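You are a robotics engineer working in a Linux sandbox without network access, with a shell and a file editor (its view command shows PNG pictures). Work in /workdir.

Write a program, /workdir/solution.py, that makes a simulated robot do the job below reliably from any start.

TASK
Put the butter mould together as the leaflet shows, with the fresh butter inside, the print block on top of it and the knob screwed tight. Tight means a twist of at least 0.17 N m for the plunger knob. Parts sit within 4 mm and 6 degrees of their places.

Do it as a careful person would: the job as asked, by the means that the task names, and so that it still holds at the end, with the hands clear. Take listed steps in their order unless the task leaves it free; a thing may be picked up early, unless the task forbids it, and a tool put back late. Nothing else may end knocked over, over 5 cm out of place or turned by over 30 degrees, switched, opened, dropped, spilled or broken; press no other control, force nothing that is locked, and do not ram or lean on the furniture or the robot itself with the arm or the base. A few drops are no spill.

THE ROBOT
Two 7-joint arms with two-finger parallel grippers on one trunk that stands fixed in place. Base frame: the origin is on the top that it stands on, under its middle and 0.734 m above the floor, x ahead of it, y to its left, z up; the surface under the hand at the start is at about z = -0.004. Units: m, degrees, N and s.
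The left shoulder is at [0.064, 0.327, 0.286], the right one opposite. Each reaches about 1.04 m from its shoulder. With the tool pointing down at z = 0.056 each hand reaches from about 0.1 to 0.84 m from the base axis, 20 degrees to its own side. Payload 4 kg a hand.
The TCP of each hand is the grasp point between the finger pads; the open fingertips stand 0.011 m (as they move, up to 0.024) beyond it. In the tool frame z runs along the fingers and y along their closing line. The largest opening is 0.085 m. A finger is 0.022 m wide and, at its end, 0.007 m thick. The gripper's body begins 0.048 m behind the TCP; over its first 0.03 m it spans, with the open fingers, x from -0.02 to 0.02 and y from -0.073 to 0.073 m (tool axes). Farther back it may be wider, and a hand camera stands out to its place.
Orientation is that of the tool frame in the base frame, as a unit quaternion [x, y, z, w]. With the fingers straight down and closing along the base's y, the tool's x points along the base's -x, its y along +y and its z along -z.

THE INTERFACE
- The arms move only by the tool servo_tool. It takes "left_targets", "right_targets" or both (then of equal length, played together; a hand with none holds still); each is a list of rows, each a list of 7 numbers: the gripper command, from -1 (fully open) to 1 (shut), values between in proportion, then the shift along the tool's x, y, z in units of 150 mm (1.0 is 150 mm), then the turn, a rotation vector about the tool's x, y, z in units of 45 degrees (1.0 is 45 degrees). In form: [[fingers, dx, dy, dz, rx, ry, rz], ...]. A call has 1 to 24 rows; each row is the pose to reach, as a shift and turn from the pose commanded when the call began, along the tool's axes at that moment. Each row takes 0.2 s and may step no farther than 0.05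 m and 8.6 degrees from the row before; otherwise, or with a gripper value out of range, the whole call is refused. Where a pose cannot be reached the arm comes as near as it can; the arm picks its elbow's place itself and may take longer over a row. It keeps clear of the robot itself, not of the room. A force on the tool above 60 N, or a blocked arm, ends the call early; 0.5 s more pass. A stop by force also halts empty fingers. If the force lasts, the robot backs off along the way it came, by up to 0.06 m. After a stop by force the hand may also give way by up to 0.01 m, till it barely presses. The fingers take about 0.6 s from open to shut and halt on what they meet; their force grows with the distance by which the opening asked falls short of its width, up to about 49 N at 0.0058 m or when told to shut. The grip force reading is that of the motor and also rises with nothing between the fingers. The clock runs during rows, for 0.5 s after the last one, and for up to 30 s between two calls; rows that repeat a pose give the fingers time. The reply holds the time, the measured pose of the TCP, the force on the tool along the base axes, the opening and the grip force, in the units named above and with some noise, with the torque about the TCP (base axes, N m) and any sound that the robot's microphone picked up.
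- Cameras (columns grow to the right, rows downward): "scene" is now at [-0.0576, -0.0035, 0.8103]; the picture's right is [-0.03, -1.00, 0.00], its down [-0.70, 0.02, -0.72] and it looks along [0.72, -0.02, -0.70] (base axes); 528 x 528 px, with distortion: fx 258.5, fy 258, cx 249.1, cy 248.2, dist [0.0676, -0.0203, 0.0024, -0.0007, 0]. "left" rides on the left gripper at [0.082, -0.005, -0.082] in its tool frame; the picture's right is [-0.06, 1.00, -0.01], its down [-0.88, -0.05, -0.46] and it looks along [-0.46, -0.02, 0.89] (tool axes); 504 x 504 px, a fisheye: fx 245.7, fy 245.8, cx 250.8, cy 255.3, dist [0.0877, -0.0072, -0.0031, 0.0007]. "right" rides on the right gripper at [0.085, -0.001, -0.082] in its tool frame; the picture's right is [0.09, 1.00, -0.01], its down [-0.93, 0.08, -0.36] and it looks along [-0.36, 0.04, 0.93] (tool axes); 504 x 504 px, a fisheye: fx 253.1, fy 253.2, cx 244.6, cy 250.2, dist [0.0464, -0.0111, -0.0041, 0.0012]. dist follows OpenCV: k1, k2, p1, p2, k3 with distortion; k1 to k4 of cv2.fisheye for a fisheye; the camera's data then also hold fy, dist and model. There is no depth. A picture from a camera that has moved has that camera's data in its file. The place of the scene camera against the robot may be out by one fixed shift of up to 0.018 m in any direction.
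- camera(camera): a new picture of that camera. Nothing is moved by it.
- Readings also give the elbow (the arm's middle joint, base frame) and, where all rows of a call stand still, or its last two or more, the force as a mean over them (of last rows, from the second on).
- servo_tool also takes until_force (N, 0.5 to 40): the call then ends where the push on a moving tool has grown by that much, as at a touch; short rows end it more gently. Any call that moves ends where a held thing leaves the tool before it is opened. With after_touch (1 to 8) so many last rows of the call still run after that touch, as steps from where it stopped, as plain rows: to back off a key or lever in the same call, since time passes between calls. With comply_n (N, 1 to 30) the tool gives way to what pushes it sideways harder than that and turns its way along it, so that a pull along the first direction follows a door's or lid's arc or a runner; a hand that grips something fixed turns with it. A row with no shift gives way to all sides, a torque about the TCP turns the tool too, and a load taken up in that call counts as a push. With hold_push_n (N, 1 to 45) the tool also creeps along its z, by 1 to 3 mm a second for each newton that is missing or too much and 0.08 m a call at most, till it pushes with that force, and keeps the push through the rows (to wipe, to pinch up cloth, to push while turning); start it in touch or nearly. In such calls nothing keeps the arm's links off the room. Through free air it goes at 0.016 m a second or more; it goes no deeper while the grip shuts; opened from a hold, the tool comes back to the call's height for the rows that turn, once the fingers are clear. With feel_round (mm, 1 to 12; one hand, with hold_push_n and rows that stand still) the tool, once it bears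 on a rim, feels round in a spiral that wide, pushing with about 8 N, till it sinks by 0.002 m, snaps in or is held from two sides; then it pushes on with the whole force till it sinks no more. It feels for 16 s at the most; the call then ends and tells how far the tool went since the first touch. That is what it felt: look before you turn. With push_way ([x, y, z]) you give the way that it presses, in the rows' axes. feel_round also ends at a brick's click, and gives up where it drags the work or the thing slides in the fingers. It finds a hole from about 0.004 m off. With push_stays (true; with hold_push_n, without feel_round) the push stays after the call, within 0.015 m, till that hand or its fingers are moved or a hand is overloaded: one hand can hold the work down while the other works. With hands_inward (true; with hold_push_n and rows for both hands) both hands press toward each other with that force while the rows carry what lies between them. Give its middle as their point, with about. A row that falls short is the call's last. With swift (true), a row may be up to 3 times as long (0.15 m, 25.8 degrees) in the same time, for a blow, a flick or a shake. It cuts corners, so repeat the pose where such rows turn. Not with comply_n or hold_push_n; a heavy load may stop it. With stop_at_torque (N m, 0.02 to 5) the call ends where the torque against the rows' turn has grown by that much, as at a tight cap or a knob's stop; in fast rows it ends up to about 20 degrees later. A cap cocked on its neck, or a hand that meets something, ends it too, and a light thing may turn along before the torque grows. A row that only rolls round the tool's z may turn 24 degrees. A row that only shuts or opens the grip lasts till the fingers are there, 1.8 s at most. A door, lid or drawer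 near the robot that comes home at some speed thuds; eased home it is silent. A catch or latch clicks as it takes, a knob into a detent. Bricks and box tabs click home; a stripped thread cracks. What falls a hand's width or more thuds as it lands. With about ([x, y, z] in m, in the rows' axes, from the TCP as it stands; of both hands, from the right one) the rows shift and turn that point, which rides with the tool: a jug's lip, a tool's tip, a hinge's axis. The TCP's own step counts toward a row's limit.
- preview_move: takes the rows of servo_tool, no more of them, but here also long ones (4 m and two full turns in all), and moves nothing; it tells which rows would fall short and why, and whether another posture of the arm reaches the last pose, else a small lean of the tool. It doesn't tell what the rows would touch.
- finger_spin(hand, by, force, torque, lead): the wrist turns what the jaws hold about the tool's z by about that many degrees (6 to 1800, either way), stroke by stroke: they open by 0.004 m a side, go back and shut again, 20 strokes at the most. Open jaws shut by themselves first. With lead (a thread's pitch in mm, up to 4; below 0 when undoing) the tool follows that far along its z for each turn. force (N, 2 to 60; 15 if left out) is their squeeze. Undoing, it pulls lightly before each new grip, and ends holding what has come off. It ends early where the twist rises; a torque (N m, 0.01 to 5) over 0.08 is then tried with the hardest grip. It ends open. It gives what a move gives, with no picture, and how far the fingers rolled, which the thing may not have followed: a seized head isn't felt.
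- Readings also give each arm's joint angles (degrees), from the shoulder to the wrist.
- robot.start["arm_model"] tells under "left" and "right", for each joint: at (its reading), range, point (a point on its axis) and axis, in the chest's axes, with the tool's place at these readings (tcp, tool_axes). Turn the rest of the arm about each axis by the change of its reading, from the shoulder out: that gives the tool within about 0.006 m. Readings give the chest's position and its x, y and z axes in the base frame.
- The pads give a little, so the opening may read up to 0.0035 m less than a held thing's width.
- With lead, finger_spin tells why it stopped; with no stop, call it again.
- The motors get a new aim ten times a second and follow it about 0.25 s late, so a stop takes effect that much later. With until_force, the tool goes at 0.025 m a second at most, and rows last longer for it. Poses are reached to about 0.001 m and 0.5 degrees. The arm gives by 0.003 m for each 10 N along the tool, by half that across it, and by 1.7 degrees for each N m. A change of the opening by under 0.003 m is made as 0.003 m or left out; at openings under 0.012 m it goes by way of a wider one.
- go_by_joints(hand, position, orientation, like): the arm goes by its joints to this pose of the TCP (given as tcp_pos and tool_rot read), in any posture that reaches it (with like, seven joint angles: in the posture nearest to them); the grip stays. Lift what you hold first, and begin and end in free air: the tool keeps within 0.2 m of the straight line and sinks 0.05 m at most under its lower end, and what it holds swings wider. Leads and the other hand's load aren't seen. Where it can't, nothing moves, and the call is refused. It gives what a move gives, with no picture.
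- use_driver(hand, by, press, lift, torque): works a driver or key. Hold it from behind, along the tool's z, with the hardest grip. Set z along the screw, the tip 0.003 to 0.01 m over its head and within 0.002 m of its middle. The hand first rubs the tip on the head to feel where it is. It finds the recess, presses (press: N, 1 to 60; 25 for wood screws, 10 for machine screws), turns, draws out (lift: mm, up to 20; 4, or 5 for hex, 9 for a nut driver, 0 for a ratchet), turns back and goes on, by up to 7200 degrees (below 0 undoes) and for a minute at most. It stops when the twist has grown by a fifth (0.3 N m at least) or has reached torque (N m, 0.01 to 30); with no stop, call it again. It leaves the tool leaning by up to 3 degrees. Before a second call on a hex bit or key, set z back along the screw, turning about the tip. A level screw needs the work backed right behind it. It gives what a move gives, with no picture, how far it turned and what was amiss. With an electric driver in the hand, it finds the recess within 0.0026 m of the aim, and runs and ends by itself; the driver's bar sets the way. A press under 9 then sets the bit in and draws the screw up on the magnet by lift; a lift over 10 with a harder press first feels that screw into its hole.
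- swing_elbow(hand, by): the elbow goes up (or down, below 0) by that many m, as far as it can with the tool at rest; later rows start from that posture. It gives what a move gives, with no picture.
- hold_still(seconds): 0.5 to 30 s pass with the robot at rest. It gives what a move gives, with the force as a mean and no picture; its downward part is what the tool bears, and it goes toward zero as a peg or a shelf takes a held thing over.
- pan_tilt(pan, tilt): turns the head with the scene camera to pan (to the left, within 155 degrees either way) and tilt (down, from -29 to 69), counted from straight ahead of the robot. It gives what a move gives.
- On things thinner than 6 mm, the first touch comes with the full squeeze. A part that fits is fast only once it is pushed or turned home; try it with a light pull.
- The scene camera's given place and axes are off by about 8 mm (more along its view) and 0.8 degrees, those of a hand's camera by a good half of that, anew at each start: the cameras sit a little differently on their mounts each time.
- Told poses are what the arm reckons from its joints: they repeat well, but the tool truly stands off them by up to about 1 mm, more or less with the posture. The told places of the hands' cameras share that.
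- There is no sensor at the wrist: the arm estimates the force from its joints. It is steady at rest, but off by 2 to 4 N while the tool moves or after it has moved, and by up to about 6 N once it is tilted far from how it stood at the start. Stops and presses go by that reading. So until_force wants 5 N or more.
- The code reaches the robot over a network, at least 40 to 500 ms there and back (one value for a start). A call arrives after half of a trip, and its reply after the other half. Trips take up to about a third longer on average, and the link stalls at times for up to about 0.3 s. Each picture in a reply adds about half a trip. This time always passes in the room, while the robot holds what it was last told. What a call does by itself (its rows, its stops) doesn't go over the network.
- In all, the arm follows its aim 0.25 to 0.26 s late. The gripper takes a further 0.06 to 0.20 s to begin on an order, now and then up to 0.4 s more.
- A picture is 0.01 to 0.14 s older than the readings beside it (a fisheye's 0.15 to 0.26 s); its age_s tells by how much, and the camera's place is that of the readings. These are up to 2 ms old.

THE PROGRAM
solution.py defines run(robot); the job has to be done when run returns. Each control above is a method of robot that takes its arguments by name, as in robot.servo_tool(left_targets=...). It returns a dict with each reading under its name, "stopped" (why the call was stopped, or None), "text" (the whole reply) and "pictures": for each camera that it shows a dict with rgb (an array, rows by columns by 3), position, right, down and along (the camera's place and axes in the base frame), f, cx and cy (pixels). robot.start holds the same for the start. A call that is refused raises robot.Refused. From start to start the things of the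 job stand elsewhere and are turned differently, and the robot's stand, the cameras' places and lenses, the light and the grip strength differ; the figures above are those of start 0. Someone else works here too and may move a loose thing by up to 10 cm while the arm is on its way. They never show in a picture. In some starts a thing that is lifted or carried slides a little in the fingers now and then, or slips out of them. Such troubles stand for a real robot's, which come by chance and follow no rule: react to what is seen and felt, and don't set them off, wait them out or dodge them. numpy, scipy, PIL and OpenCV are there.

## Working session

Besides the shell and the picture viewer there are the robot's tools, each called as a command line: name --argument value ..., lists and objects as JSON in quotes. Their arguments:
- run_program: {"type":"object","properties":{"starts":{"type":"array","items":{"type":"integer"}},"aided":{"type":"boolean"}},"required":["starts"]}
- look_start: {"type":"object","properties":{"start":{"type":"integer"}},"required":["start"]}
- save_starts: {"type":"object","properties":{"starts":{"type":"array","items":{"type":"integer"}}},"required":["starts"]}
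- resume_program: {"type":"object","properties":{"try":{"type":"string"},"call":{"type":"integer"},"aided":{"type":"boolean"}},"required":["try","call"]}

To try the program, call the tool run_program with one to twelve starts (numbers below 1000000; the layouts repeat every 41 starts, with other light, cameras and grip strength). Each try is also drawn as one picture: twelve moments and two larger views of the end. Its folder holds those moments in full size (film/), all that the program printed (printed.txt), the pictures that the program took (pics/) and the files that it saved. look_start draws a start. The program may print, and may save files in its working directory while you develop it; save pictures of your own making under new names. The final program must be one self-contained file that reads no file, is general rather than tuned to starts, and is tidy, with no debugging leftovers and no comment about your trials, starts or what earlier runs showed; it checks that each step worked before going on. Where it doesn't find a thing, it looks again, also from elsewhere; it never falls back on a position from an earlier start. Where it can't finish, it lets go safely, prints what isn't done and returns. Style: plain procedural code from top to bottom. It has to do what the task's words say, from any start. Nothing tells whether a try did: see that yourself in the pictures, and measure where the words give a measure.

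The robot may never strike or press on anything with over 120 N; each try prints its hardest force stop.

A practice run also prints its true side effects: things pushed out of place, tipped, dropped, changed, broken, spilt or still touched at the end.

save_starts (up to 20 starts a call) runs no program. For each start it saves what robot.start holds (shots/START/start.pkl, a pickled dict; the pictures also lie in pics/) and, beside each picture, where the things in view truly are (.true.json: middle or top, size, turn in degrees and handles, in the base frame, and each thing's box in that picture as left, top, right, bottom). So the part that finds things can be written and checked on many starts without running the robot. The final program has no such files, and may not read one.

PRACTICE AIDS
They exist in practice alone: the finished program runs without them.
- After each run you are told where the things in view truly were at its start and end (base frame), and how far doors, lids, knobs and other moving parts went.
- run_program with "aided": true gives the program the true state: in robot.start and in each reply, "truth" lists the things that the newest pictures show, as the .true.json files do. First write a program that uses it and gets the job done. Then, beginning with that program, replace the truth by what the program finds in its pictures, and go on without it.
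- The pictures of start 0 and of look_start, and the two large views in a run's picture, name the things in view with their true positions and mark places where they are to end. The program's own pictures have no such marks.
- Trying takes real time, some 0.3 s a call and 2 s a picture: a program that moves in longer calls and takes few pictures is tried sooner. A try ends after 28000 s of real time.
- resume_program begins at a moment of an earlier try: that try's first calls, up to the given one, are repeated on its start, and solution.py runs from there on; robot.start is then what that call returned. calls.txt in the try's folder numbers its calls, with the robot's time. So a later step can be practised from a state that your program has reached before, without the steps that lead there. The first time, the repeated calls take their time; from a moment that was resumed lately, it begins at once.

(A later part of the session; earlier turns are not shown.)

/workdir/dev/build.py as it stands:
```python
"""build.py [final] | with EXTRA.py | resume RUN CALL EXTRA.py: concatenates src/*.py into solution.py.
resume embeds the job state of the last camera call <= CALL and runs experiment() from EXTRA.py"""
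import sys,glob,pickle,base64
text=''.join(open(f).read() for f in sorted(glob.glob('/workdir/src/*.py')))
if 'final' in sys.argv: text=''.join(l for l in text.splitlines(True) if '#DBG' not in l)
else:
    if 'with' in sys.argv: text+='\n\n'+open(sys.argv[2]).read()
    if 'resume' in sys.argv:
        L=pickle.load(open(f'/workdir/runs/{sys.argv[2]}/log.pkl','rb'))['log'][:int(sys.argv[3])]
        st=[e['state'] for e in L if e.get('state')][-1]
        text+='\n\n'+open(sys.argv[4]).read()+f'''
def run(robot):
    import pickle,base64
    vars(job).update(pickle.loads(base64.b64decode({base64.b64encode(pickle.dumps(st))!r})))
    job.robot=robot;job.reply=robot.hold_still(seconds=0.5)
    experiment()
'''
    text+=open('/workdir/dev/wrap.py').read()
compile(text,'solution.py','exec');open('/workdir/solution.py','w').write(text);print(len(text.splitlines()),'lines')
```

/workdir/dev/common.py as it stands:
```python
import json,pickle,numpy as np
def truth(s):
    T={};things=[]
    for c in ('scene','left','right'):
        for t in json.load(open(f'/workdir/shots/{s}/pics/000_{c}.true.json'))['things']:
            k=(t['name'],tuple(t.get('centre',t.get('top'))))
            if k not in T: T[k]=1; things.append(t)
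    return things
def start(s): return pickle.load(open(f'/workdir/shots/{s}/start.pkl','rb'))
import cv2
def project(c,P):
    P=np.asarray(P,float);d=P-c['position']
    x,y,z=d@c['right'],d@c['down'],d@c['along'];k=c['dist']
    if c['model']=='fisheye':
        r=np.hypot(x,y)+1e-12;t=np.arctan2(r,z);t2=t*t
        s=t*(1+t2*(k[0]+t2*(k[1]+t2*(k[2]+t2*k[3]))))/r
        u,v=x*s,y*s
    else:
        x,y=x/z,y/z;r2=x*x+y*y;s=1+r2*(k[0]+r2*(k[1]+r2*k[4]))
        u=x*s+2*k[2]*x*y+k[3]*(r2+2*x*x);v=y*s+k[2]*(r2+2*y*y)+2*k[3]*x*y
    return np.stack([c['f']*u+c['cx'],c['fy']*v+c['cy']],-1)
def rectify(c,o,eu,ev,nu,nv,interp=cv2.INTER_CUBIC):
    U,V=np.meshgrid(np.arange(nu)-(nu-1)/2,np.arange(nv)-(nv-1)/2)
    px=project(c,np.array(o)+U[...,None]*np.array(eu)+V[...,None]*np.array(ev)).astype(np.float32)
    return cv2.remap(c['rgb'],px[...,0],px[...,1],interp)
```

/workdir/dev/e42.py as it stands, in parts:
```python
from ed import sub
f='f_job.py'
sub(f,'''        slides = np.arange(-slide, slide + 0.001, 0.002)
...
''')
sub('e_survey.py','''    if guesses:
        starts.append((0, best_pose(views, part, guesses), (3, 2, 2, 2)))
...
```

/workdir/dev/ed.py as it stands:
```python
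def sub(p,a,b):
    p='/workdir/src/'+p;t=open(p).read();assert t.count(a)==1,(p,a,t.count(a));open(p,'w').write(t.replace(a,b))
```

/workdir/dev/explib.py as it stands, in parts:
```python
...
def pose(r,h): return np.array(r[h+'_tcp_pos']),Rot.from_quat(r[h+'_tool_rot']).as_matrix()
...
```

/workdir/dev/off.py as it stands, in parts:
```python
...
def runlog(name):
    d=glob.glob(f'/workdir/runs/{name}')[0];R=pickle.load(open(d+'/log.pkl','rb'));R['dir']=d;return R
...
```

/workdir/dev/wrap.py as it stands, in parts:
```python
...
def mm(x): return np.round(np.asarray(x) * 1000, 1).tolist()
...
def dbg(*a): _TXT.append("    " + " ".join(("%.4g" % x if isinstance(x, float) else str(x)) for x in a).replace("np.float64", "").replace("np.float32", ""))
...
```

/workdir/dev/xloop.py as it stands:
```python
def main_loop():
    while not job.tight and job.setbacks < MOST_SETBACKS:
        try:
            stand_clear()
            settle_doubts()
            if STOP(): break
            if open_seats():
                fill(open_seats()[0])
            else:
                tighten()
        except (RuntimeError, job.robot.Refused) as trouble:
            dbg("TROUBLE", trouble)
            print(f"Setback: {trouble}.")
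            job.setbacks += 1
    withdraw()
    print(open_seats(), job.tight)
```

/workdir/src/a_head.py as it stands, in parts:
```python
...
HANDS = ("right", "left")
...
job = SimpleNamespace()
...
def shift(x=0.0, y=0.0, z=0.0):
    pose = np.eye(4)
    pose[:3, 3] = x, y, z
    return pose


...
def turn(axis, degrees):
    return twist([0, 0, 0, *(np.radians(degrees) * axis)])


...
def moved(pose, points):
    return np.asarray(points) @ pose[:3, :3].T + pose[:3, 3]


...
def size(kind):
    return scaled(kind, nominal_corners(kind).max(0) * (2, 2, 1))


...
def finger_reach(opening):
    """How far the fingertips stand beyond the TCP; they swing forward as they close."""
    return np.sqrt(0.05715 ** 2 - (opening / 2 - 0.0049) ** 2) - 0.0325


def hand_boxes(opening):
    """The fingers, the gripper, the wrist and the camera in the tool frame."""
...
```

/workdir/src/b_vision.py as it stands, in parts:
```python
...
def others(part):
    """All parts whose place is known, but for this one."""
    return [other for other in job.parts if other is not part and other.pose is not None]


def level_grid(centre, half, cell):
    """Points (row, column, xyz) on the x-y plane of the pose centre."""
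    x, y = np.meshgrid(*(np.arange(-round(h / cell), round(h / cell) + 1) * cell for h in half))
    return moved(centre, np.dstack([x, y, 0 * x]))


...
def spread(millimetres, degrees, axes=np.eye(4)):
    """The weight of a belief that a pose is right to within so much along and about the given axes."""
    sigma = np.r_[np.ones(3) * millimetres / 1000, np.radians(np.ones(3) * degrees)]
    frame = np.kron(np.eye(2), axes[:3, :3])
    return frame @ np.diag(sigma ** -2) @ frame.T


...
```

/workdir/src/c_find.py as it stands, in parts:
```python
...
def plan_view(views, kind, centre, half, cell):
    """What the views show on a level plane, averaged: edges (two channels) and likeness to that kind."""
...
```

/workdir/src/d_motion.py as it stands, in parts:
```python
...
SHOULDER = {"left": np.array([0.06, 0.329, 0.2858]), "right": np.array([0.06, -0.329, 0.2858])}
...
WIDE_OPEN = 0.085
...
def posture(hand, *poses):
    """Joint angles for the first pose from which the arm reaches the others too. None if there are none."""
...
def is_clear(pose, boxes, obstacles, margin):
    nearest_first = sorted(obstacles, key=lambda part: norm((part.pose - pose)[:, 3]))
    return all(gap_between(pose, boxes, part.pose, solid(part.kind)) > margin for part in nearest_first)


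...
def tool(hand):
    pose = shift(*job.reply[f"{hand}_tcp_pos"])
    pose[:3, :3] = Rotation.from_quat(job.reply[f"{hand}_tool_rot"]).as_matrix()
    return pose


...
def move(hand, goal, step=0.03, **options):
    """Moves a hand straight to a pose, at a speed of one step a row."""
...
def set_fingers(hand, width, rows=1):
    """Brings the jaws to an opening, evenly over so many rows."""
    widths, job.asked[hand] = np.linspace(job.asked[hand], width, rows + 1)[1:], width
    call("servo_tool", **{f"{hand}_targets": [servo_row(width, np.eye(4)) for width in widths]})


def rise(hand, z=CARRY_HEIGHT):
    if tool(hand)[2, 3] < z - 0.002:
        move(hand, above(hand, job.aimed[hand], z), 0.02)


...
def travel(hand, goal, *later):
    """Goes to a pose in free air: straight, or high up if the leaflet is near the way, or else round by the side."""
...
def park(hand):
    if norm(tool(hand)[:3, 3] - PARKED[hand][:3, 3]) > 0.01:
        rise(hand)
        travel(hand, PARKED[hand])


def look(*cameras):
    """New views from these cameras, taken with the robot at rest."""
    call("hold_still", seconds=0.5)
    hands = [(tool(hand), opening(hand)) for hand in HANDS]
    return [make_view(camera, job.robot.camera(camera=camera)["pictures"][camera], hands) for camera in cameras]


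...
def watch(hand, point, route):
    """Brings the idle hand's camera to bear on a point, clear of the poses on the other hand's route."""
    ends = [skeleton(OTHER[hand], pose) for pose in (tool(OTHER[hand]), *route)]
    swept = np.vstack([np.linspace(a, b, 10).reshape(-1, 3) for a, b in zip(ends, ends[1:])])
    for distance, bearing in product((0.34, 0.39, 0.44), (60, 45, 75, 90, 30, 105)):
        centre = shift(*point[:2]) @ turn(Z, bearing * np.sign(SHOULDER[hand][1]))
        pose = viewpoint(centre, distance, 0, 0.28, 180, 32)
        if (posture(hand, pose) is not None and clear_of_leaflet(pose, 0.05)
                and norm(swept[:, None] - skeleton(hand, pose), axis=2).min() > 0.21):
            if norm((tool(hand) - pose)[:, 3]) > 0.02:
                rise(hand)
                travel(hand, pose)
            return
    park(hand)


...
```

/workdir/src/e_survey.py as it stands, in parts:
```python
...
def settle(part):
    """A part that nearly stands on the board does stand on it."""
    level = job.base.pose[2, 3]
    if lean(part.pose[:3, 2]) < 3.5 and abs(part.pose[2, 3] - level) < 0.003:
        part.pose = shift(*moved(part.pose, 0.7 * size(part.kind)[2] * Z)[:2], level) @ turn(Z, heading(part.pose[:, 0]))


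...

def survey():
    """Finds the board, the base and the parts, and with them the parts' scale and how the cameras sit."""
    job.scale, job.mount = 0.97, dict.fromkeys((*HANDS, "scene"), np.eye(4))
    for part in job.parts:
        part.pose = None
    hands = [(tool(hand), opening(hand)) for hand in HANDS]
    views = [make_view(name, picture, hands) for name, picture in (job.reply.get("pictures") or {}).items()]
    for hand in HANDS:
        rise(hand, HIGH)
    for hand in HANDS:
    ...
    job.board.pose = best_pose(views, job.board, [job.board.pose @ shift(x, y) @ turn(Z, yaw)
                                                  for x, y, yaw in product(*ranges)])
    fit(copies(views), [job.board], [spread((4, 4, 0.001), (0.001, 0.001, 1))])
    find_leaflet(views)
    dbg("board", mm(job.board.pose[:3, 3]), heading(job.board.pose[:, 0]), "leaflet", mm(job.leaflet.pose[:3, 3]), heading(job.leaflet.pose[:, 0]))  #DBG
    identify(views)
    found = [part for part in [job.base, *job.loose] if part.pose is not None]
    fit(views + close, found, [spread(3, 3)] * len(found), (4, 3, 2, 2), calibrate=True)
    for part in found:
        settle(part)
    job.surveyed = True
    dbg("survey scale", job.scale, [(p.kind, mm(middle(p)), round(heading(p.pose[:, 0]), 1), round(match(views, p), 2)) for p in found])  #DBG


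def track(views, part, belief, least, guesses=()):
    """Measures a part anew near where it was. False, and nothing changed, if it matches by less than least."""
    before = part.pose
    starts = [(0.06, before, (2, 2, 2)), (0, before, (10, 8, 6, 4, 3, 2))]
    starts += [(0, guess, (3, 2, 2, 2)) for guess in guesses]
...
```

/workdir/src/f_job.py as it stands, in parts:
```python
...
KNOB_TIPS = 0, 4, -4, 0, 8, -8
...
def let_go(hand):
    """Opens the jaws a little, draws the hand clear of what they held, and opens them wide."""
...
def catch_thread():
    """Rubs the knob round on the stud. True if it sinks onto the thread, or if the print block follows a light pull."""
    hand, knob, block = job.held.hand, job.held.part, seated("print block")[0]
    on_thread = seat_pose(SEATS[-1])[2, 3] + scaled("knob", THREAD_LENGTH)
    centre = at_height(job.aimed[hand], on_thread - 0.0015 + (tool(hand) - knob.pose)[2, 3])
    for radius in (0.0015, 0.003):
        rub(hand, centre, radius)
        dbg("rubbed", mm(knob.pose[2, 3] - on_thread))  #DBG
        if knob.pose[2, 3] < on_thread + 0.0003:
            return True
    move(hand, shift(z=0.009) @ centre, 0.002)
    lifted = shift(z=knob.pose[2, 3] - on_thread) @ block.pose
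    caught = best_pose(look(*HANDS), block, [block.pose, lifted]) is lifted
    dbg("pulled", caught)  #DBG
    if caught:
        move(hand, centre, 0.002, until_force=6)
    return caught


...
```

```bash
cd /workdir/dev && cat > e43.py <<'EOF'
from ed import sub
f='e_survey.py'
sub(f,'''def survey():
''','''def feel_level(hand):
    """Touches the base with shut fingers; gives how much higher it is than the cameras made it."""
    top = job.base.pose @ shift(z=size("base")[2] + finger_reach(0)) @ turn(Z, 90) @ turn(Y, 180)
    travel(hand, shift(z=0.08) @ top, top)
    set_fingers(hand, 0)
    move(hand, shift(z=0.01) @ top, 0.02)
    if move(hand, shift(z=-0.01) @ top, 0.001, until_force=7):
        raise RuntimeError("the mould's base is not to be felt")
    higher = (tool(hand) - top)[2, 3]
    dbg("felt", mm(higher), job.reply[f"{hand}_wrist_force"])  #DBG
    let_go(hand)
    return higher


def survey():
''')
sub(f,'''    for part in found:
        settle(part)
    job.surveyed = True
''','''    for part in found:
        settle(part)

    correction = shift(z=feel_level("right"))
    for part in others(None):
        part.pose = correction @ part.pose
    for view in views[0], views[-1]:
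        job.mount[view.name] = inv(view.told) @ correction @ view.told @ job.mount[view.name]
    job.surveyed = True
''')
f='f_job.py'
sub(f,'''        if knob.pose[2, 3] < on_thread + 0.0003:
''','''        if knob.pose[2, 3] < on_thread + 0.0003 and track(look(*HANDS), knob, spread(0.5, 0.5), 0.75):
''')
sub(f,'''    """Rubs the knob round on the stud. True if it sinks onto the thread, or if the print block follows a light pull."""
''','''    """Rubs the knob round on the stud. True if it plainly sinks on, or if the print block follows a light pull."""
''')
f='d_motion.py'
sub(f,'''    for distance, bearing in product((0.34, 0.39, 0.44), (60, 45, 75, 90, 30, 105)):
        centre = shift(*point[:2]) @ turn(Z, bearing * np.sign(SHOULDER[hand][1]))
''','''    centres = [shift(*point[:2]) @ turn(Z, bearing * np.sign(SHOULDER[hand][1])) for bearing in (60, 45, 75, 90, 30, 105)]
    end_on_last = sorted(centres, key=lambda centre: abs(centre[:, 0] @ route[-1][:, 1]) < 0.42)
    for distance, centre in product((0.34, 0.39, 0.44), end_on_last):
''')
EOF
python3 e43.py; cat > x11.py <<'EOF'
_survey = survey
def survey():
    _survey()
    z = job.base.pose[2, 3]
    more = [feel_level("right")]
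    park("right")
    more.append(feel_level("left"))
    dbg("LEVEL", mm(z), mm(more))
    job.setbacks = 99
    raise RuntimeError("stop")
EOF
cd ..; python3 dev/build.py with dev/x11.py
```

```text
1846 lines
```

run_program --starts '[71,43,52,53,42,77,46,41]' --aided true

```text
start 71: the program ran to its end; ended at 223 s after 87 calls; force stops 0; side effects: none; picture: runs/036_start71/film.png
truly, at the start (base frame, m): mould base middle [0.448, 0.034, 0.019], turned 43.0 degrees; long mould side middle [0.222, -0.12, 0.037], turned 43.0 degrees; short mould end middle [0.345, -0.15, 0.031], turned 43.0 degrees; yoke middle [0.329, -0.279, 0.019], turned -74.0 degrees; long mould side middle [0.619, 0.246, 0.037], turned 43.0 degrees; short mould end middle [0.623, 0.111, 0.031], turned -140.0 degrees; yoke middle [0.748, 0.099, 0.019], turned -16.0 degrees; block of fresh butter middle [0.455, -0.209, 0.024], turned 16.0 degrees; print block middle [0.613, -0.043, 0.024], turned 2.0 degrees; plunger knob middle [0.662, 0.143, 0.023], turned -18.0 degrees; butter mould leaflet middle [0.28, 0.235, 0.125], turned 48.0 degrees; black work board middle [0.488, -0.01, 0.004], turned 43.0 degrees
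truly, at the end (base frame, m): mould base middle [0.448, 0.034, 0.019], turned 43.0 degrees; long mould side middle [0.222, -0.12, 0.037], turned 43.0 degrees; short mould end middle [0.345, -0.15, 0.031], turned 43.0 degrees; yoke middle [0.329, -0.279, 0.019], turned -74.0 degrees; long mould side middle [0.619, 0.246, 0.037], turned 43.0 degrees; short mould end middle [0.623, 0.111, 0.031], turned -140.0 degrees; yoke middle [0.748, 0.099, 0.019], turned -16.0 degrees; block of fresh butter middle [0.455, -0.209, 0.024], turned 16.0 degrees; print block middle [0.613, -0.043, 0.024], turned 2.0 degrees; plunger knob middle [0.662, 0.143, 0.023], turned -18.0 degrees; butter mould leaflet middle [0.28, 0.235, 0.125], turned 48.0 degrees
Setback: stop.
Not done: side not in its place, side not in its place, end not in its place, end not in its place, yoke not in its place, yoke not in its place, butter not in its place, print block not in its place, knob not in its place, knob not tight.
cpu 17 calls 87

start 43: the program ran to its end; ended at 213 s after 85 calls; force stops 0; side effects: none; picture: runs/036_start43/film.png
truly, at the start (base frame, m): mould base middle [0.49, 0.007, 0.019], turned 83.0 degrees; long mould side middle [0.42, -0.25, 0.037], turned 83.0 degrees; short mould end middle [0.53, -0.194, 0.031], turned 83.0 degrees; yoke middle [0.489, -0.268, 0.019], turned -82.0 degrees; long mould side middle [0.483, 0.273, 0.037], turned 83.0 degrees; short mould end middle [0.576, 0.193, 0.031], turned -97.0 degrees; yoke middle [0.549, 0.344, 0.019], turned 4.0 degrees; block of fresh butter middle [0.635, -0.075, 0.024], turned -61.0 degrees; print block middle [0.676, 0.105, 0.024], turned 53.0 degrees; plunger knob middle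 [0.685, 0.198, 0.022], turned -90.0 degrees; butter mould leaflet middle [0.233, 0.005, 0.125], turned 86.0 degrees; black work board middle [0.548, 0.0, 0.004], turned 83.0 degrees
truly, at the end (base frame, m): mould base middle [0.449, 0.045, 0.019], turned 84.0 degrees; long mould side middle [0.42, -0.25, 0.037], turned 83.0 degrees; short mould end middle [0.53, -0.194, 0.031], turned 83.0 degrees; yoke middle [0.489, -0.268, 0.019], turned -82.0 degrees; long mould side middle [0.483, 0.273, 0.037], turned 83.0 degrees; short mould end middle [0.576, 0.193, 0.031], turned -97.0 degrees; yoke middle [0.549, 0.344, 0.019], turned 4.0 degrees; block of fresh butter middle [0.635, -0.075, 0.024], turned -61.0 degrees; print block middle [0.676, 0.105, 0.024], turned 53.0 degrees; plunger knob middle [0.685, 0.198, 0.022], turned -90.0 degrees
Setback: stop.
Not done: side not in its place, side not in its place, end not in its place, end not in its place, yoke not in its place, yoke not in its place, butter not in its place, print block not in its place, knob not in its place, knob not tight.
cpu 16 calls 85

start 52: the program ran to its end; ended at 199 s after 85 calls; force stops 0; side effects: none; picture: runs/036_start52/film.png
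truly, at the start (base frame, m): mould base middle [0.414, 0.066, 0.018], turned 46.0 degrees; long mould side middle [0.211, -0.089, 0.035], turned 46.0 degrees; short mould end middle [0.327, -0.111, 0.029], turned 46.0 degrees; yoke middle [0.273, -0.241, 0.018], turned -25.0 degrees; long mould side middle [0.564, 0.273, 0.035], turned 46.0 degrees; short mould end middle [0.589, 0.158, 0.029], turned -134.0 degrees; yoke middle [0.658, 0.223, 0.018], turned 74.0 degrees; block of fresh butter middle [0.654, 0.071, 0.022], turned -162.0 degrees; print block middle [0.404, -0.225, 0.022], turned 23.0 degrees; plunger knob middle [0.734, 0.115, 0.021], turned 82.0 degrees; butter mould leaflet middle [0.243, 0.233, 0.125], turned 49.0 degrees; black work board middle [0.455, 0.027, 0.004], turned 46.0 degrees
truly, at the end (base frame, m): mould base middle [0.414, 0.066, 0.018], turned 46.0 degrees; long mould side middle [0.211, -0.089, 0.035], turned 46.0 degrees; short mould end middle [0.327, -0.111, 0.029], turned 46.0 degrees; yoke middle [0.273, -0.241, 0.018], turned -25.0 degrees; long mould side middle [0.564, 0.273, 0.035], turned 46.0 degrees; short mould end middle [0.589, 0.158, 0.029], turned -134.0 degrees; yoke middle [0.658, 0.223, 0.018], turned 74.0 degrees; block of fresh butter middle [0.654, 0.071, 0.022], turned -162.0 degrees; print block middle [0.404, -0.225, 0.022], turned 23.0 degrees; plunger knob middle [0.734, 0.115, 0.021], turned 82.0 degrees; butter mould leaflet middle [0.243, 0.233, 0.125], turned 49.0 degrees
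Setback: stop.
Not done: side not in its place, side not in its place, end not in its place, end not in its place, yoke not in its place, yoke not in its place, butter not in its place, print block not in its place, knob not in its place, knob not tight.
cpu 16 calls 85

start 53: the program ran to its end; ended at 224 s after 85 calls; force stops 0; side effects: none; picture: runs/036_start53/film.png
truly, at the start (base frame, m): mould base middle [0.478, -0.038, 0.023], turned 94.0 degrees; long mould side middle [0.456, -0.302, 0.041], turned 94.0 degrees; short mould end middle [0.553, -0.228, 0.035], turned 94.0 degrees; yoke middle [0.593, -0.288, 0.023], turned 49.0 degrees; long mould side middle [0.424, 0.22, 0.041], turned 94.0 degrees; short mould end middle [0.529, 0.159, 0.035], turned -86.0 degrees; yoke middle [0.497, 0.306, 0.023], turned 119.0 degrees; block of fresh butter middle [0.63, 0.014, 0.028], turned 91.0 degrees; print block middle [0.679, -0.217, 0.028], turned 96.0 degrees; plunger knob middle [0.592, 0.141, 0.027], turned -2.0 degrees; butter mould leaflet middle [0.231, -0.078, 0.13], turned 98.0 degrees; black work board middle [0.536, -0.035, 0.009], turned 94.0 degrees
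truly, at the end (base frame, m): mould base middle [0.478, -0.039, 0.023], turned 94.0 degrees; long mould side middle [0.456, -0.302, 0.041], turned 94.0 degrees; short mould end middle [0.553, -0.228, 0.035], turned 94.0 degrees; yoke middle [0.593, -0.288, 0.023], turned 49.0 degrees; long mould side middle [0.424, 0.22, 0.041], turned 94.0 degrees; short mould end middle [0.529, 0.159, 0.035], turned -86.0 degrees; yoke middle [0.497, 0.306, 0.023], turned 119.0 degrees; block of fresh butter middle [0.63, 0.014, 0.028], turned 91.0 degrees; print block middle [0.679, -0.217, 0.028], turned 96.0 degrees; plunger knob middle [0.592, 0.141, 0.027], turned -2.0 degrees
Setback: stop.
Not done: side not in its place, side not in its place, end not in its place, end not in its place, yoke not in its place, yoke not in its place, butter not in its place, print block not in its place, knob not in its place, knob not tight.
cpu 18 calls 85

start 42: the program ran to its end; ended at 235 s after 85 calls; force stops 0; side effects: none; picture: runs/036_start42/film.png
truly, at the start (base frame, m): mould base middle [0.472, -0.028, 0.018], turned 92.0 degrees; long mould side middle [0.442, -0.289, 0.035], turned 92.0 degrees; short mould end middle [0.541, -0.219, 0.029], turned 92.0 degrees; yoke middle [0.627, -0.242, 0.018], turned 91.0 degrees; long mould side middle [0.425, 0.231, 0.035], turned 92.0 degrees; short mould end middle [0.55, 0.151, 0.029], turned -79.0 degrees; yoke middle [0.542, 0.271, 0.018], turned -143.0 degrees; block of fresh butter middle [0.615, -0.329, 0.023], turned 135.0 degrees; print block middle [0.677, 0.012, 0.023], turned -50.0 degrees; plunger knob middle [0.593, 0.198, 0.021], turned 18.0 degrees; black work board middle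 [0.53, -0.026, 0.003], turned 92.0 degrees; butter mould leaflet middle [0.221, 0.037, 0.124], turned 88.0 degrees
truly, at the end (base frame, m): mould base middle [0.525, -0.066, 0.018], turned 93.0 degrees; long mould side middle [0.442, -0.289, 0.035], turned 92.0 degrees; short mould end middle [0.541, -0.219, 0.029], turned 92.0 degrees; yoke middle [0.627, -0.242, 0.018], turned 91.0 degrees; long mould side middle [0.425, 0.231, 0.035], turned 92.0 degrees; short mould end middle [0.55, 0.151, 0.029], turned -79.0 degrees; yoke middle [0.542, 0.271, 0.018], turned -143.0 degrees; block of fresh butter middle [0.615, -0.329, 0.023], turned 135.0 degrees; print block middle [0.677, 0.012, 0.023], turned -50.0 degrees; plunger knob middle [0.593, 0.198, 0.021], turned 18.0 degrees
Setback: stop.
Not done: side not in its place, side not in its place, end not in its place, end not in its place, yoke not in its place, yoke not in its place, butter not in its place, print block not in its place, knob not in its place, knob not tight.
cpu 16 calls 85

start 77: the program ran to its end; ended at 231 s after 85 calls; force stops 0; side effects: none; picture: runs/036_start77/film.png
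truly, at the start (base frame, m): mould base middle [0.406, 0.115, 0.023], turned 96.0 degrees; long mould side middle [0.394, -0.156, 0.041], turned 96.0 degrees; short mould end middle [0.492, -0.105, 0.035], turned 90.0 degrees; yoke middle [0.602, -0.187, 0.023], turned 152.0 degrees; long mould side middle [0.338, 0.377, 0.041], turned 96.0 degrees; short mould end middle [0.449, 0.319, 0.035], turned -84.0 degrees; yoke middle [0.458, 0.45, 0.023], turned -112.0 degrees; block of fresh butter middle [0.576, 0.21, 0.028], turned 65.0 degrees; print block middle [0.626, -0.051, 0.028], turned -147.0 degrees; plunger knob middle [0.39, 0.341, 0.026], turned 170.0 degrees; butter mould leaflet middle [0.168, 0.051, 0.129], turned 96.0 degrees; black work board middle [0.465, 0.121, 0.008], turned 96.0 degrees
truly, at the end (base frame, m): mould base middle [0.37, 0.055, 0.023], turned 96.0 degrees; long mould side middle [0.394, -0.156, 0.041], turned 96.0 degrees; short mould end middle [0.492, -0.105, 0.035], turned 90.0 degrees; yoke middle [0.602, -0.187, 0.023], turned 152.0 degrees; long mould side middle [0.338, 0.377, 0.041], turned 96.0 degrees; short mould end middle [0.449, 0.319, 0.035], turned -84.0 degrees; yoke middle [0.458, 0.45, 0.023], turned -112.0 degrees; block of fresh butter middle [0.576, 0.21, 0.028], turned 65.0 degrees; print block middle [0.627, -0.051, 0.028], turned -147.0 degrees; plunger knob middle [0.39, 0.341, 0.026], turned 170.0 degrees
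Setback: stop.
Not done: side not in its place, side not in its place, end not in its place, end not in its place, yoke not in its place, yoke not in its place, butter not in its place, print block not in its place, knob not in its place, knob not tight.
cpu 16 calls 85

start 46: the program ran to its end; ended at 195 s after 85 calls; force stops 0; side effects: none; picture: runs/036_start46/film.png
truly, at the start (base frame, m): mould base middle [0.397, 0.038, 0.02], turned 51.0 degrees; long mould side middle [0.197, -0.147, 0.038], turned 51.0 degrees; short mould end middle [0.322, -0.158, 0.032], turned -129.0 degrees; yoke middle [0.322, -0.23, 0.02], turned -84.0 degrees; long mould side middle [0.535, 0.274, 0.038], turned 51.0 degrees; short mould end middle [0.581, 0.147, 0.032], turned -127.0 degrees; yoke middle [0.725, 0.168, 0.02], turned -59.0 degrees; block of fresh butter middle [0.44, -0.251, 0.025], turned 118.0 degrees; print block middle [0.64, -0.014, 0.025], turned -67.0 degrees; plunger knob middle [0.582, -0.078, 0.023], turned 141.0 degrees; black work board middle [0.444, 0.001, 0.005], turned 51.0 degrees; butter mould leaflet middle [0.226, 0.222, 0.125], turned 57.0 degrees
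truly, at the end (base frame, m): mould base middle [0.397, 0.038, 0.02], turned 51.0 degrees; long mould side middle [0.197, -0.147, 0.038], turned 51.0 degrees; short mould end middle [0.322, -0.158, 0.032], turned -129.0 degrees; yoke middle [0.322, -0.23, 0.02], turned -84.0 degrees; long mould side middle [0.535, 0.274, 0.038], turned 51.0 degrees; short mould end middle [0.581, 0.147, 0.032], turned -127.0 degrees; yoke middle [0.725, 0.168, 0.02], turned -59.0 degrees; block of fresh butter middle [0.44, -0.251, 0.025], turned 118.0 degrees; print block middle [0.64, -0.014, 0.025], turned -67.0 degrees; plunger knob middle [0.582, -0.078, 0.023], turned 141.0 degrees; butter mould leaflet middle [0.226, 0.222, 0.125], turned 57.0 degrees
Setback: stop.
Not done: side not in its place, side not in its place, end not in its place, end not in its place, yoke not in its place, yoke not in its place, butter not in its place, print block not in its place, knob not in its place, knob not tight.
cpu 16 calls 85

start 41: the program ran to its end; ended at 229 s after 85 calls; force stops 0; side effects: none; picture: runs/036_start41/film.png
truly, at the start (base frame, m): mould base middle [0.431, 0.012, 0.023], turned 85.0 degrees; long mould side middle [0.367, -0.251, 0.041], turned 85.0 degrees; short mould end middle [0.477, -0.192, 0.035], turned -95.0 degrees; yoke middle [0.574, -0.121, 0.023], turned 168.0 degrees; long mould side middle [0.416, 0.283, 0.041], turned 85.0 degrees; short mould end middle [0.513, 0.204, 0.035], turned -95.0 degrees; yoke middle [0.501, 0.368, 0.023], turned -82.0 degrees; block of fresh butter middle [0.591, -0.24, 0.028], turned 132.0 degrees; print block middle [0.618, 0.076, 0.028], turned 173.0 degrees; plunger knob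 middle [0.638, 0.212, 0.026], turned -149.0 degrees; butter mould leaflet middle [0.179, 0.009, 0.129], turned 81.0 degrees; black work board middle [0.49, 0.007, 0.008], turned 85.0 degrees
truly, at the end (base frame, m): mould base middle [0.431, 0.012, 0.023], turned 85.0 degrees; long mould side middle [0.367, -0.251, 0.041], turned 85.0 degrees; short mould end middle [0.477, -0.192, 0.035], turned -95.0 degrees; yoke middle [0.574, -0.121, 0.023], turned 168.0 degrees; long mould side middle [0.416, 0.283, 0.041], turned 85.0 degrees; short mould end middle [0.513, 0.204, 0.035], turned -95.0 degrees; yoke middle [0.501, 0.368, 0.023], turned -82.0 degrees; block of fresh butter middle [0.591, -0.24, 0.028], turned 132.0 degrees; print block middle [0.618, 0.076, 0.028], turned 173.0 degrees; plunger knob middle [0.638, 0.212, 0.026], turned -149.0 degrees
Setback: stop.
Not done: side not in its place, side not in its place, end not in its place, end not in its place, yoke not in its place, yoke not in its place, butter not in its place, print block not in its place, knob not in its place, knob not tight.
cpu 17 calls 85
```

```bash
cd /workdir/dev; python3 - <<'EOF'
from off import *
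for d in sorted(glob.glob('/workdir/runs/036_*')):
    R=runlog(d.split('/')[-1]);T=[t for t in R['start']['truth'] if 'base' in t['name']][0]
    print(d[-7:],T['foot_top_z'],T['centre'][2],T['size'][2],*[l.strip() for l in open(d+'/log.txt') if 'felt' in l or 'LEVEL' in l])
EOF
grep -B3 -A3 felt ../runs/036_start71/log.txt | head -9 | cut -c1-330
```

```text
start41 [0.008, 0.038] 0.023 0.03 felt -0.7 [-0.4, -1.5, 2.2] felt -0.1 [-0.4, -1.5, 0.8] felt 0 [0.2, -0.5, 0.5] LEVEL 7.2 [-0.1, 0.0]
start42 [0.003, 0.032] 0.018 0.029 felt -1.8 [2.4, -1.6, -0.4] felt 0.1 [1.5, 0.0, 1.7] felt -0.1 [-1.0, 1.6, 2.9] LEVEL 2.6 [0.1, -0.1]
start43 [0.004, 0.034] 0.019 0.029 felt -2.7 [0.1, 0.5, 1.0] felt -0.2 [-1.8, 1.3, -0.2] felt 1.6 [-0.4, -0.9, 0.6] LEVEL 4 [-0.2, 1.6]
start46 [0.005, 0.035] 0.02 0.03 felt -1.2 [-0.3, -0.1, 0.5] felt 0.1 [0.0, 0.9, 1.2] felt 0.1 [1.5, -3.2, -0.3] LEVEL 3.9 [0.1, 0.1]
start52 [0.004, 0.032] 0.018 0.028 felt -1.1 [-0.6, -0.5, 1.6] felt 0 [-1.9, 0.5, 2.1] felt -0.3 [0.6, -0.9, 1.6] LEVEL 3.4 [0.0, -0.3]
start53 [0.009, 0.038] 0.023 0.029 felt -1.1 [-0.8, -1.6, 0.3] felt 0.1 [-1.2, -0.3, 1.1] felt 0.6 [-0.4, 0.0, 1.6] LEVEL 7.7 [0.1, 0.6]
start71 [0.004, 0.034] 0.019 0.03 felt -2.4 [-0.4, -1.2, -0.1] felt 0.2 [-0.5, -0.3, 0.4] felt 0.2 [-0.2, 0.0, 1.0] LEVEL 3.1 [0.2, 0.2]
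start77 [0.008, 0.038] 0.023 0.03 felt -1.9 [0.2, -0.9, 2.1] felt -0.1 [0.7, -0.5, 3.1] felt -0.7 [-0.2, -1.3, -0.2] LEVEL 7.9 [-0.1, -0.7]
63 t168.7 servo r  p[447.4, 33.2, 139.7] F[0.5, -0.4, -0.7] w0.0 g62.6
64 t170.2 servo r  p[447.4, 32.9, 69.8] F[0.1, 0.6, 0.8] w0.0 g62.1
65 t174.4 servo r {'until_force': 7} p[447.4, 32.9, 57.5] F[-0.4, -1.2, -0.1] w0.0 g62.9 ["stopped in row 17 (right hand): the force on the tool changed by as much as was asked; the commanded pose now lies on the row's line, as far along as the tool got"]
    felt -2.4 [-0.4, -1.2, -0.1]
66 t175.9 servo r  p[447.5, 32.9, 57.9] F[-0.7, -0.6, 0.9] w9.9 g0.0
67 t177.5 servo r  p[447.4, 32.7, 97.6] F[0.2, 0.0, -0.4] w9.9 g0.1
68 t179.1 servo r  p[447.4, 32.8, 97.3] F[0.2, 0.0, -0.4] w85.3 g0.0
--
70 t182.1 servo r  p[447.2, 33.2, 137.5] F[0.2, 0.8, 0.2] w0.0 g67.2
```

```bash
cd /workdir/dev && cat > e44.py <<'EOF'
from ed import sub
f='e_survey.py'
t=open('/workdir/src/'+f).read()
a=t[t.index('def feel_level'):t.index('def survey')]
sub(f,a,'''def feel_level(hand, views):
    """Touches a bare spot of the board with shut fingers; gives how much higher it is than the cameras made it."""
    area = job.board.pose, (0.2, 0.13), 0.004
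    bare = cv2.GaussianBlur(plan_view(views, "board", *area)[..., 2], (0, 0), 8, borderType=cv2.BORDER_CONSTANT)
    for spot in level_grid(*area).reshape(-1, 3)[np.argsort(-bare.ravel())]:
        touching = shift(*spot) @ shift(z=finger_reach(0) - 0.001) @ turn(Z, 180) @ turn(Y, 180)
        near, high = shift(z=0.01) @ touching, shift(z=0.1) @ touching
        if posture(hand, high, touching) is not None and is_clear(near, hand_boxes(0.01), others(job.board), 0.02):
            break
    else:
        raise RuntimeError("no bare spot of the board is within reach")
    travel(hand, high, touching)
    set_fingers(hand, 0)
    move(hand, near, 0.015)
    if move(hand, shift(z=-0.01) @ touching, 0.001, until_force=7):
        raise RuntimeError("the board is not to be felt")
    higher = (tool(hand) - touching)[2, 3]
    dbg("felt", mm(higher), job.reply[f"{hand}_wrist_force"], mm(moved(inv(job.board.pose), spot)))  #DBG
    rise(hand)
    set_fingers(hand, WIDE_OPEN)
    return higher


''')
sub(f,'feel_level("right")','feel_level("right", views)')
EOF
python3 e44.py; cd ..; (cat dev/xloop.py; cat <<'EOF'
STOP = lambda: False
def experiment():
    job.surveyed = True
    job.aimed = {hand: tool(hand) for hand in HANDS}
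    main_loop()
EOF
) > dev/x12.py; python3 dev/build.py resume 036_start77 85 dev/x12.py
```

```text
1872 lines
```

resume_program --try "036_start77" --call 85 --aided true

```text
start 77: the program ran to its end; ended at 3233 s after 1240 calls; force stops 0; side effects: none; picture: runs/037_start77/film.png
truly, at the start (base frame, m): mould base middle [0.406, 0.115, 0.023], turned 96.0 degrees; long mould side middle [0.394, -0.156, 0.041], turned 96.0 degrees; short mould end middle [0.492, -0.105, 0.035], turned 90.0 degrees; yoke middle [0.602, -0.187, 0.023], turned 152.0 degrees; long mould side middle [0.338, 0.377, 0.041], turned 96.0 degrees; short mould end middle [0.449, 0.319, 0.035], turned -84.0 degrees; yoke middle [0.458, 0.45, 0.023], turned -112.0 degrees; block of fresh butter middle [0.576, 0.21, 0.028], turned 65.0 degrees; print block middle [0.626, -0.051, 0.028], turned -147.0 degrees; plunger knob middle [0.39, 0.341, 0.026], turned 170.0 degrees; butter mould leaflet middle [0.168, 0.051, 0.129], turned 96.0 degrees; black work board middle [0.465, 0.121, 0.008], turned 96.0 degrees
truly, at the end (base frame, m): mould base middle [0.369, 0.054, 0.023], turned 96.0 degrees; long mould side middle [0.402, 0.058, 0.059], turned 96.0 degrees; short mould end middle [0.492, -0.105, 0.035], turned 90.0 degrees; yoke middle [0.602, -0.187, 0.023], turned 152.0 degrees; long mould side middle [0.337, 0.051, 0.059], turned -84.0 degrees; short mould end middle [0.449, 0.319, 0.035], turned -84.0 degrees; yoke middle [0.458, 0.45, 0.023], turned -112.0 degrees; block of fresh butter middle [0.576, 0.21, 0.028], turned 65.0 degrees; print block middle [0.627, -0.051, 0.028], turned -147.0 degrees; plunger knob middle [0.39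, 0.341, 0.026], turned 170.0 degrees
Setback: the side doesn't sit in its place.
Setback: the side doesn't sit in its place.
Setback: the side doesn't sit in its place.
Setback: the side doesn't sit in its place.
Setback: the side doesn't sit in its place.
Setback: the side doesn't sit in its place.
Setback: the side doesn't sit in its place.
Setback: the side doesn't sit in its place.
Setback: the side doesn't sit in its place.
Setback: the side doesn't sit in its place.
[('side', 0, 33, 18, 180), ('end', -55, 0, 30, 90), ('end', 55, 0, 30, 90), ('yoke', -75, 0, 61, 90), ('yoke', 75, 0, 61, 90), ('butter', 0, 0, 30, 0), ('print block', 0, 0, 70, 0), ('knob', 0, 0, 98, 0)] False
cpu 447 calls 1240
```

```bash
cd /workdir; awk '/TROUBLE/{c++} c<1' runs/037_start77/log.txt | grep -v -E "camera|go_by|servo" | cut -c1-200
```

```text
    seek knob [469.3, 122.7, 7.0] 0.81[0.391 0.339 0.03 ] 0.80[0.389 0.346 0.029] 0.80[0.389 0.346 0.03 ]
    examine knob [391.4, 339.3, 30.0] 0.86(0) 0.59(31) 0.61(29) 0.55(28) 0.56(29) 0.52(36) 0.56(28) 0.61(27)
    examine knob [392.2, 337.3, 41.4] 0.48(150) 0.45(131) 0.50(141) 0.51(155) 0.50(168) 0.48(150) 0.51(141) 0.37(128)
    examine knob [387.6, 347.0, 32.2] 0.43(46) 0.40(125) 0.26(114) 0.47(49) 0.64(27) 0.84(4) 0.61(28) 0.52(41)
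    examined knob 0.8772 [390.2, 340.9, 30.2] 0.3913
    sits ('knob', 0, 0, 98, 0) [-15.4, 224.9, -89.7] d[73.7, 212.9, -89.7] r[-0.3, -0.2, -0.0]
    seek print block [469.3, 122.7, 7.0] 0.89[ 0.623 -0.048  0.029] 0.88[ 0.623 -0.048  0.029] 0.88[ 0.623 -0.048  0.029]
    examine print block [623.2, -48.3, 29.1] 0.93(0)
    examined print block 0.9301 [626.6, -51.0, 27.2] 0.3737
    sits ('print block', 0, 0, 70, 0) [221.0, -167.0, -61.3] d[189.2, 202.4, -61.3] r[0.4, 0.2, -62.9]
    seek butter [469.3, 122.7, 7.0] 0.99[0.574 0.207 0.036] 0.99[0.574 0.207 0.036] 0.99[0.574 0.207 0.036]
    examine butter [574.0, 207.4, 36.4] 0.99(0) 0.54(78)
    examine butter [579.5, 218.2, 35.7] 0.87(0) 0.48(77)
    examine butter [568.0, 200.8, 39.9] 0.44(102) 0.86(179)
    examined butter 0.9917 [576.3, 209.7, 33.0] 0.1545
    sits ('butter', 0, 0, 30, 0) [170.7, 93.7, -22.5] d[75.4, -179.6, -22.5] r[-0.1, -0.1, -31.5]
    seek yoke [469.3, 122.7, 7.0] 0.54[0.404 0.051 0.041] 0.52[0.407 0.023 0.042] 0.51[0.399 0.098 0.041]
    examine yoke [403.9, 50.6, 41.5] 0.55(13) 0.42(76) 0.39(163) 0.35(111)
    examine yoke [406.8, 22.9, 42.2] 0.52(13) 0.37(109) 0.47(165) 0.44(76)
    examine yoke [399.1, 97.6, 40.7] 0.51(13) 0.38(76) 0.44(166) 0.33(111)
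    examined yoke 0.5535 [406.9, 20.1, 44.4] 13.8
    examine yoke [341.6, 57.4, 18.5] 0.53(64) 0.44(19) 0.39(114) 0.52(168)
    examine yoke [334.9, 59.5, 30.3] 0.34(175) 0.52(64) 0.46(20) 0.39(115)
    examine yoke [341.5, 14.8, 37.9] 0.24(171) 0.40(116) 0.47(23) 0.49(63)
    examined yoke 0.5406 [345.8, 12.7, 26.0] 63.19
    examine yoke [399.1, 97.6, 40.7] 0.51(16) 0.38(74) 0.34(171) 0.39(111)
    examine yoke [403.0, 53.4, 56.6] 0.45(175) 0.34(111) 0.45(13) 0.36(74)
    examine yoke [402.4, 74.8, 41.1] 0.50(15) 0.39(73) 0.46(163) 0.34(112)
    examined yoke 0.5066 [402.4, 68.1, 42.0] 15.87
    seek yoke [434.8, 450.9, 7.0] 0.58[0.461 0.454 0.024] 0.53[0.46  0.445 0.023] 0.53[0.46  0.445 0.024]
    examine yoke [460.7, 454.3, 23.7] 0.66(7) 0.54(83) 0.53(170) 0.43(99)
    examine yoke [459.8, 445.3, 23.1] 0.73(0) 0.37(113) 0.38(156) 0.51(93)
    examine yoke [460.3, 448.2, 33.0] 0.22(160) 0.34(66) 0.74(0) 0.37(113)
    examined yoke 0.7942 [458.5, 450.4, 24.6] 2.015
    sits ('yoke', -75, 0, 61, 90) [45.3, 406.8, -56.2] d[-87.8, -400.2, -56.1] r[-1.9, 0.7, -28.5]
    sits ('yoke', 75, 0, 61, 90) [60.5, 262.1, -56.2] d[-87.8, -254.7, -56.1] r[-1.9, 0.7, -28.5]
    seek yoke [469.3, 122.7, 7.0] 0.57[0.34  0.091 0.028] 0.57[0.331 0.09  0.021] 0.53[0.405 0.043 0.041]
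    examine yoke [340.0, 90.9, 27.7] 0.56(62) 0.41(166) 0.41(117) 0.63(10)
    examine yoke [330.9, 89.5, 20.9] 0.46(21) 0.55(63) 0.41(166) 0.42(118)
    examine yoke [333.6, 87.2, 35.9] 0.28(173) 0.43(117) 0.45(22) 0.56(63)
    examined yoke 0.6913 [336.7, 89.3, 22.1] 10.95
    sits ('yoke', -75, 0, 61, 90) [-76.5, 45.7, -58.6] d[68.6, -53.3, -58.3] r[8.9, 8.3, 89.4]
    sits ('yoke', 75, 0, 61, 90) [-61.3, -99.0, -58.6] d[68.6, 92.2, -58.3] r[8.9, 8.3, 89.4]
    seek end [469.3, 122.7, 7.0] 0.83[ 0.491 -0.103  0.039] 0.76[0.451 0.316 0.04 ] 0.75[0.451 0.316 0.04 ]
    examine end [491.2, -102.8, 39.3] 0.83(0) 0.46(90) 0.61(179) 0.41(88)
    examined end 0.8313 [493.4, -105.2, 42.6] 0.3471
    sits ('end', -55, 0, 30, 90) [82.2, -168.1, -19.7] d[64.3, -175.9, -19.7] r[-0.3, -0.1, -5.9]
    sits ('end', 55, 0, 30, 90) [93.4, -274.2, -19.7] d[64.3, -282.6, -19.7] r[-0.3, -0.1, -5.9]
    seek end [469.3, 122.7, 7.0] 0.75[0.451 0.316 0.04 ] 0.75[0.451 0.316 0.04 ] 0.74[0.451 0.316 0.04 ]
    examine end [450.7, 315.9, 40.3] 0.84(0) 0.43(88) 0.62(179) 0.45(90)
    examined end 0.844 [449.5, 318.6, 39.1] 0.1185
    sits ('end', -55, 0, 30, 90) [38.2, 255.7, -23.2] d[64.8, 250.3, -23.2] r[0.0, -0.1, -0.2]
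    sits ('end', 55, 0, 30, 90) [49.4, 149.6, -23.2] d[64.8, 143.6, -23.2] r[0.0, -0.1, -0.2]
    seek side [469.3, 122.7, 7.0] 0.83[0.341 0.374 0.043] 0.70[0.341 0.374 0.043] 0.60[0.341 0.374 0.045]
    examine side [341.0, 374.2, 42.9] 0.89(0) 0.69(0) 0.44(179) 0.52(179)
    examined side 0.8935 [338.4, 376.9, 44.9] 0.301
    sits ('side', 0, -33, 18, 0) [-99.1, 257.6, -11.5] d[266.5, 71.4, -11.5] r[-0.3, -0.0, -0.3]
    sits ('side', 0, 33, 18, 180) [-35.4, 264.3, -11.5] d[-266.5, -7.4, -11.5] r[0.0, -0.5, 179.7]
    seek side [469.3, 122.7, 7.0]
    seek side [434.8, 450.9, 7.0]
    seek side [503.8, -205.5, 7.0] 0.75[ 0.394 -0.159  0.043] 0.75[ 0.394 -0.159  0.043] 0.60[ 0.394 -0.159  0.043]
    examine side [394.2, -159.1, 42.9] 0.83(0) 0.72(0) 0.49(179) 0.53(179)
    examine side [390.8, -136.7, 40.2] 0.49(0) 0.53(0) 0.45(179) 0.43(179)
    examined side 0.7921 [395.6, -158.4, 50.0] 0.3838
    sits ('side', 0, -33, 18, 0) [-41.9, -277.8, -6.5] d[-271.8, 70.5, -6.5] r[-0.3, -0.2, 0.0]
    sits ('side', 0, 33, 18, 180) [21.8, -271.1, -6.5] d[271.8, -6.5, -6.5] r[-0.3, 0.5, -180.0]
    pick side right cost 0.70 [395.6, -158.4, 50.0] d[0.0, -0.0, 65.4] r[-180.0, 0.0, 0.0] 0.03467
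    track side *0.73 d[1.2, 0.6, 0.0] r[0.0, 0.0, -0.1] | 0.73 
    track side *0.80 d[0.6, -0.0, 0.0] r[0.0, 0.0, 0.0] | 0.80 
    grip side 10.7 10.8 36
    track side 0.32  | 0.37  | *0.57 d[6.2, -0.6, -5.1] r[-0.0, 0.4, 0.1]
    track side 0.32  | 0.37  | *0.57 d[6.2, -0.6, -5.1] r[-0.0, 0.4, 0.1]
    track base *0.11 d[1.1, 3.1, 0.0] r[0.0, -0.0, -0.2] | 0.12 
    track base 0.11  | 0.12  | *0.70 d[-53.1, 43.8, 0.0] r[0.0, 0.0, -0.3]
    guides [] last d[-0.2, -0.2, -2.3] r[-0.0, 0.2, 0.2]
    track side *0.73 d[0.6, 0.2, 2.7] r[-0.0, 0.2, -0.0] | 0.74 
    track base 0.61  | *0.81 d[1.7, -1.4, 0.1] r[0.0, -0.0, 0.3]
    guides [] last d[0.7, -0.1, -2.8] r[-0.1, -0.1, 0.1]
    lowered side stop -0.5 short 15.8 d[-0.4, -0.4, 15.8] r[-0.1, 0.4, -0.0]
    lowered side stop -0.5 short 16 d[-0.9, -0.3, 16.0] r[-0.1, 0.1, -0.1]
    lowered side stop -0.5 short 16.2 d[0.8, -0.0, 16.2] r[-0.1, -0.1, -0.0]
    track side *0.74 d[0.0, -0.1, 2.6] r[-0.0, 0.2, -0.1] | 0.74 
    track base 0.62  | *0.80 d[1.2, -2.2, 0.1] r[0.0, -0.0, 0.1]
    guides [] last d[0.2, -0.3, -1.8] r[-0.1, 0.0, 0.0]
    lowered side stop -0.5 short 16.9 d[-0.4, -0.5, 16.9] r[-0.3, 0.1, -0.0]
    lowered side stop -0.5 short 16.8 d[-0.0, 0.4, 16.8] r[0.2, 0.0, -0.0]
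    lowered side stop -0.5 short 16.9 d[0.1, 0.2, 16.9] r[-0.0, -0.0, 0.3]
    track side *0.73 d[-0.5, 0.1, 2.0] r[-0.0, 0.0, -0.1] | 0.73 
    track base 0.67  | *0.88 d[1.2, -4.0, 0.1] r[0.0, -0.0, 0.2]
    guides [] last d[-0.1, 0.1, -5.0] r[-0.1, 0.2, 0.1]
    lowered side stop -0.5 short 14 d[0.4, 1.9, 14.0] r[0.2, 0.1, -0.0]
    lowered side stop -0.5 short 2 d[-1.0, 0.3, 2.0] r[-0.1, 0.4, -0.3]
    track base 0.66  | *0.91 d[-1.3, 1.3, 0.1] r[-0.0, 0.0, -0.5]
    guides [] last d[1.0, -1.3, 0.0] r[-0.0, 0.0, 0.0]
    track side *0.71 d[0.1, -0.6, 1.8] r[-2.0, -0.6, -0.3] | 0.76 
    sits ('side', 0, -33, 18, 0) [-0.5, 0.2, 1.7] d[0.6, -0.6, 1.7] r[-2.0, -0.7, 0.1]
    pick side left cost 0.84 [338.4, 376.9, 44.9] d[0.0, -0.0, 65.4] r[-180.0, 0.0, 0.0] 0.03467
    track side *0.84 d[1.8, 1.8, 0.0] r[-0.0, 0.0, 0.1] | 0.84 
    track side *0.92 d[-0.1, 0.4, 0.0] r[-0.0, -0.0, -0.1] | 0.92 
    grip side 10.7 10.8 31.3
    track side 0.33  | *0.67 d[1.2, 3.0, -1.0] r[0.0, 0.3, -0.5]
    track side 0.33  | *0.67 d[1.2, 3.0, -1.0] r[0.0, 0.3, -0.5]
    track base 0.55  | *0.75 d[-16.2, -1.9, 0.1] r[0.0, -0.0, -0.1]
    guides ['d[-0.9, -1.3, 1.7] r[-2.0, -0.7, 0.2]'] last d[1.6, 1.0, -4.3] r[0.1, -0.2, -0.3]
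    track side *0.73 d[-0.1, 0.3, 3.6] r[0.0, 0.2, -0.0] | 0.79 
    track base 0.55  | *0.63 d[2.1, 1.9, 0.0] r[0.0, -0.0, -0.1]
    guides ['d[1.7, -1.1, 1.7] r[-2.0, -0.6, -0.1]'] last d[0.1, -0.4, -1.9] r[0.1, -0.1, 0.0]
    lowered side stop -0.5 short 13.9 d[0.5, -0.1, 13.9] r[-0.1, -0.2, -0.0]
    lowered side stop -0.5 short 14.2 d[-0.4, 0.7, 14.2] r[0.2, 0.2, 0.1]
    lowered side stop -0.5 short 2.2 d[-0.7, -1.4, 2.2] r[-0.3, 0.2, -0.5]
    track base 0.53  | *0.79 d[2.0, 1.8, 0.0] r[-0.0, -0.0, -0.1]
    guides ['d[2.3, 0.1, 1.7] r[-2.0, -0.6, -0.2]'] last d[0.2, -0.3, -0.0] r[0.0, 0.0, 0.1]
    track side 0.61  | *0.77 d[-2.6, -3.6, 3.0] r[-1.7, 0.7, -0.0]
    sits ('side', 0, 33, 18, 180) [-2.4, 0.4, 2.9] d[-1.0, -3.3, 2.9] r[-1.7, 0.7, -0.1]
    seek side [339.2, 48.4, 59.9] 0.82[0.337 0.05  0.064]
    examine side [336.7, 50.0, 64.1] 0.84(0) 0.68(0) 0.49(179) 0.54(179)
    examined side 0.8446 [336.6, 50.6, 62.9] 0.1507
    sits ('side', 0, 33, 18, 180) [-4.9, 2.7, 5.9] d[-3.1, -4.6, 5.9] r[0.1, -0.1, -0.1]
```

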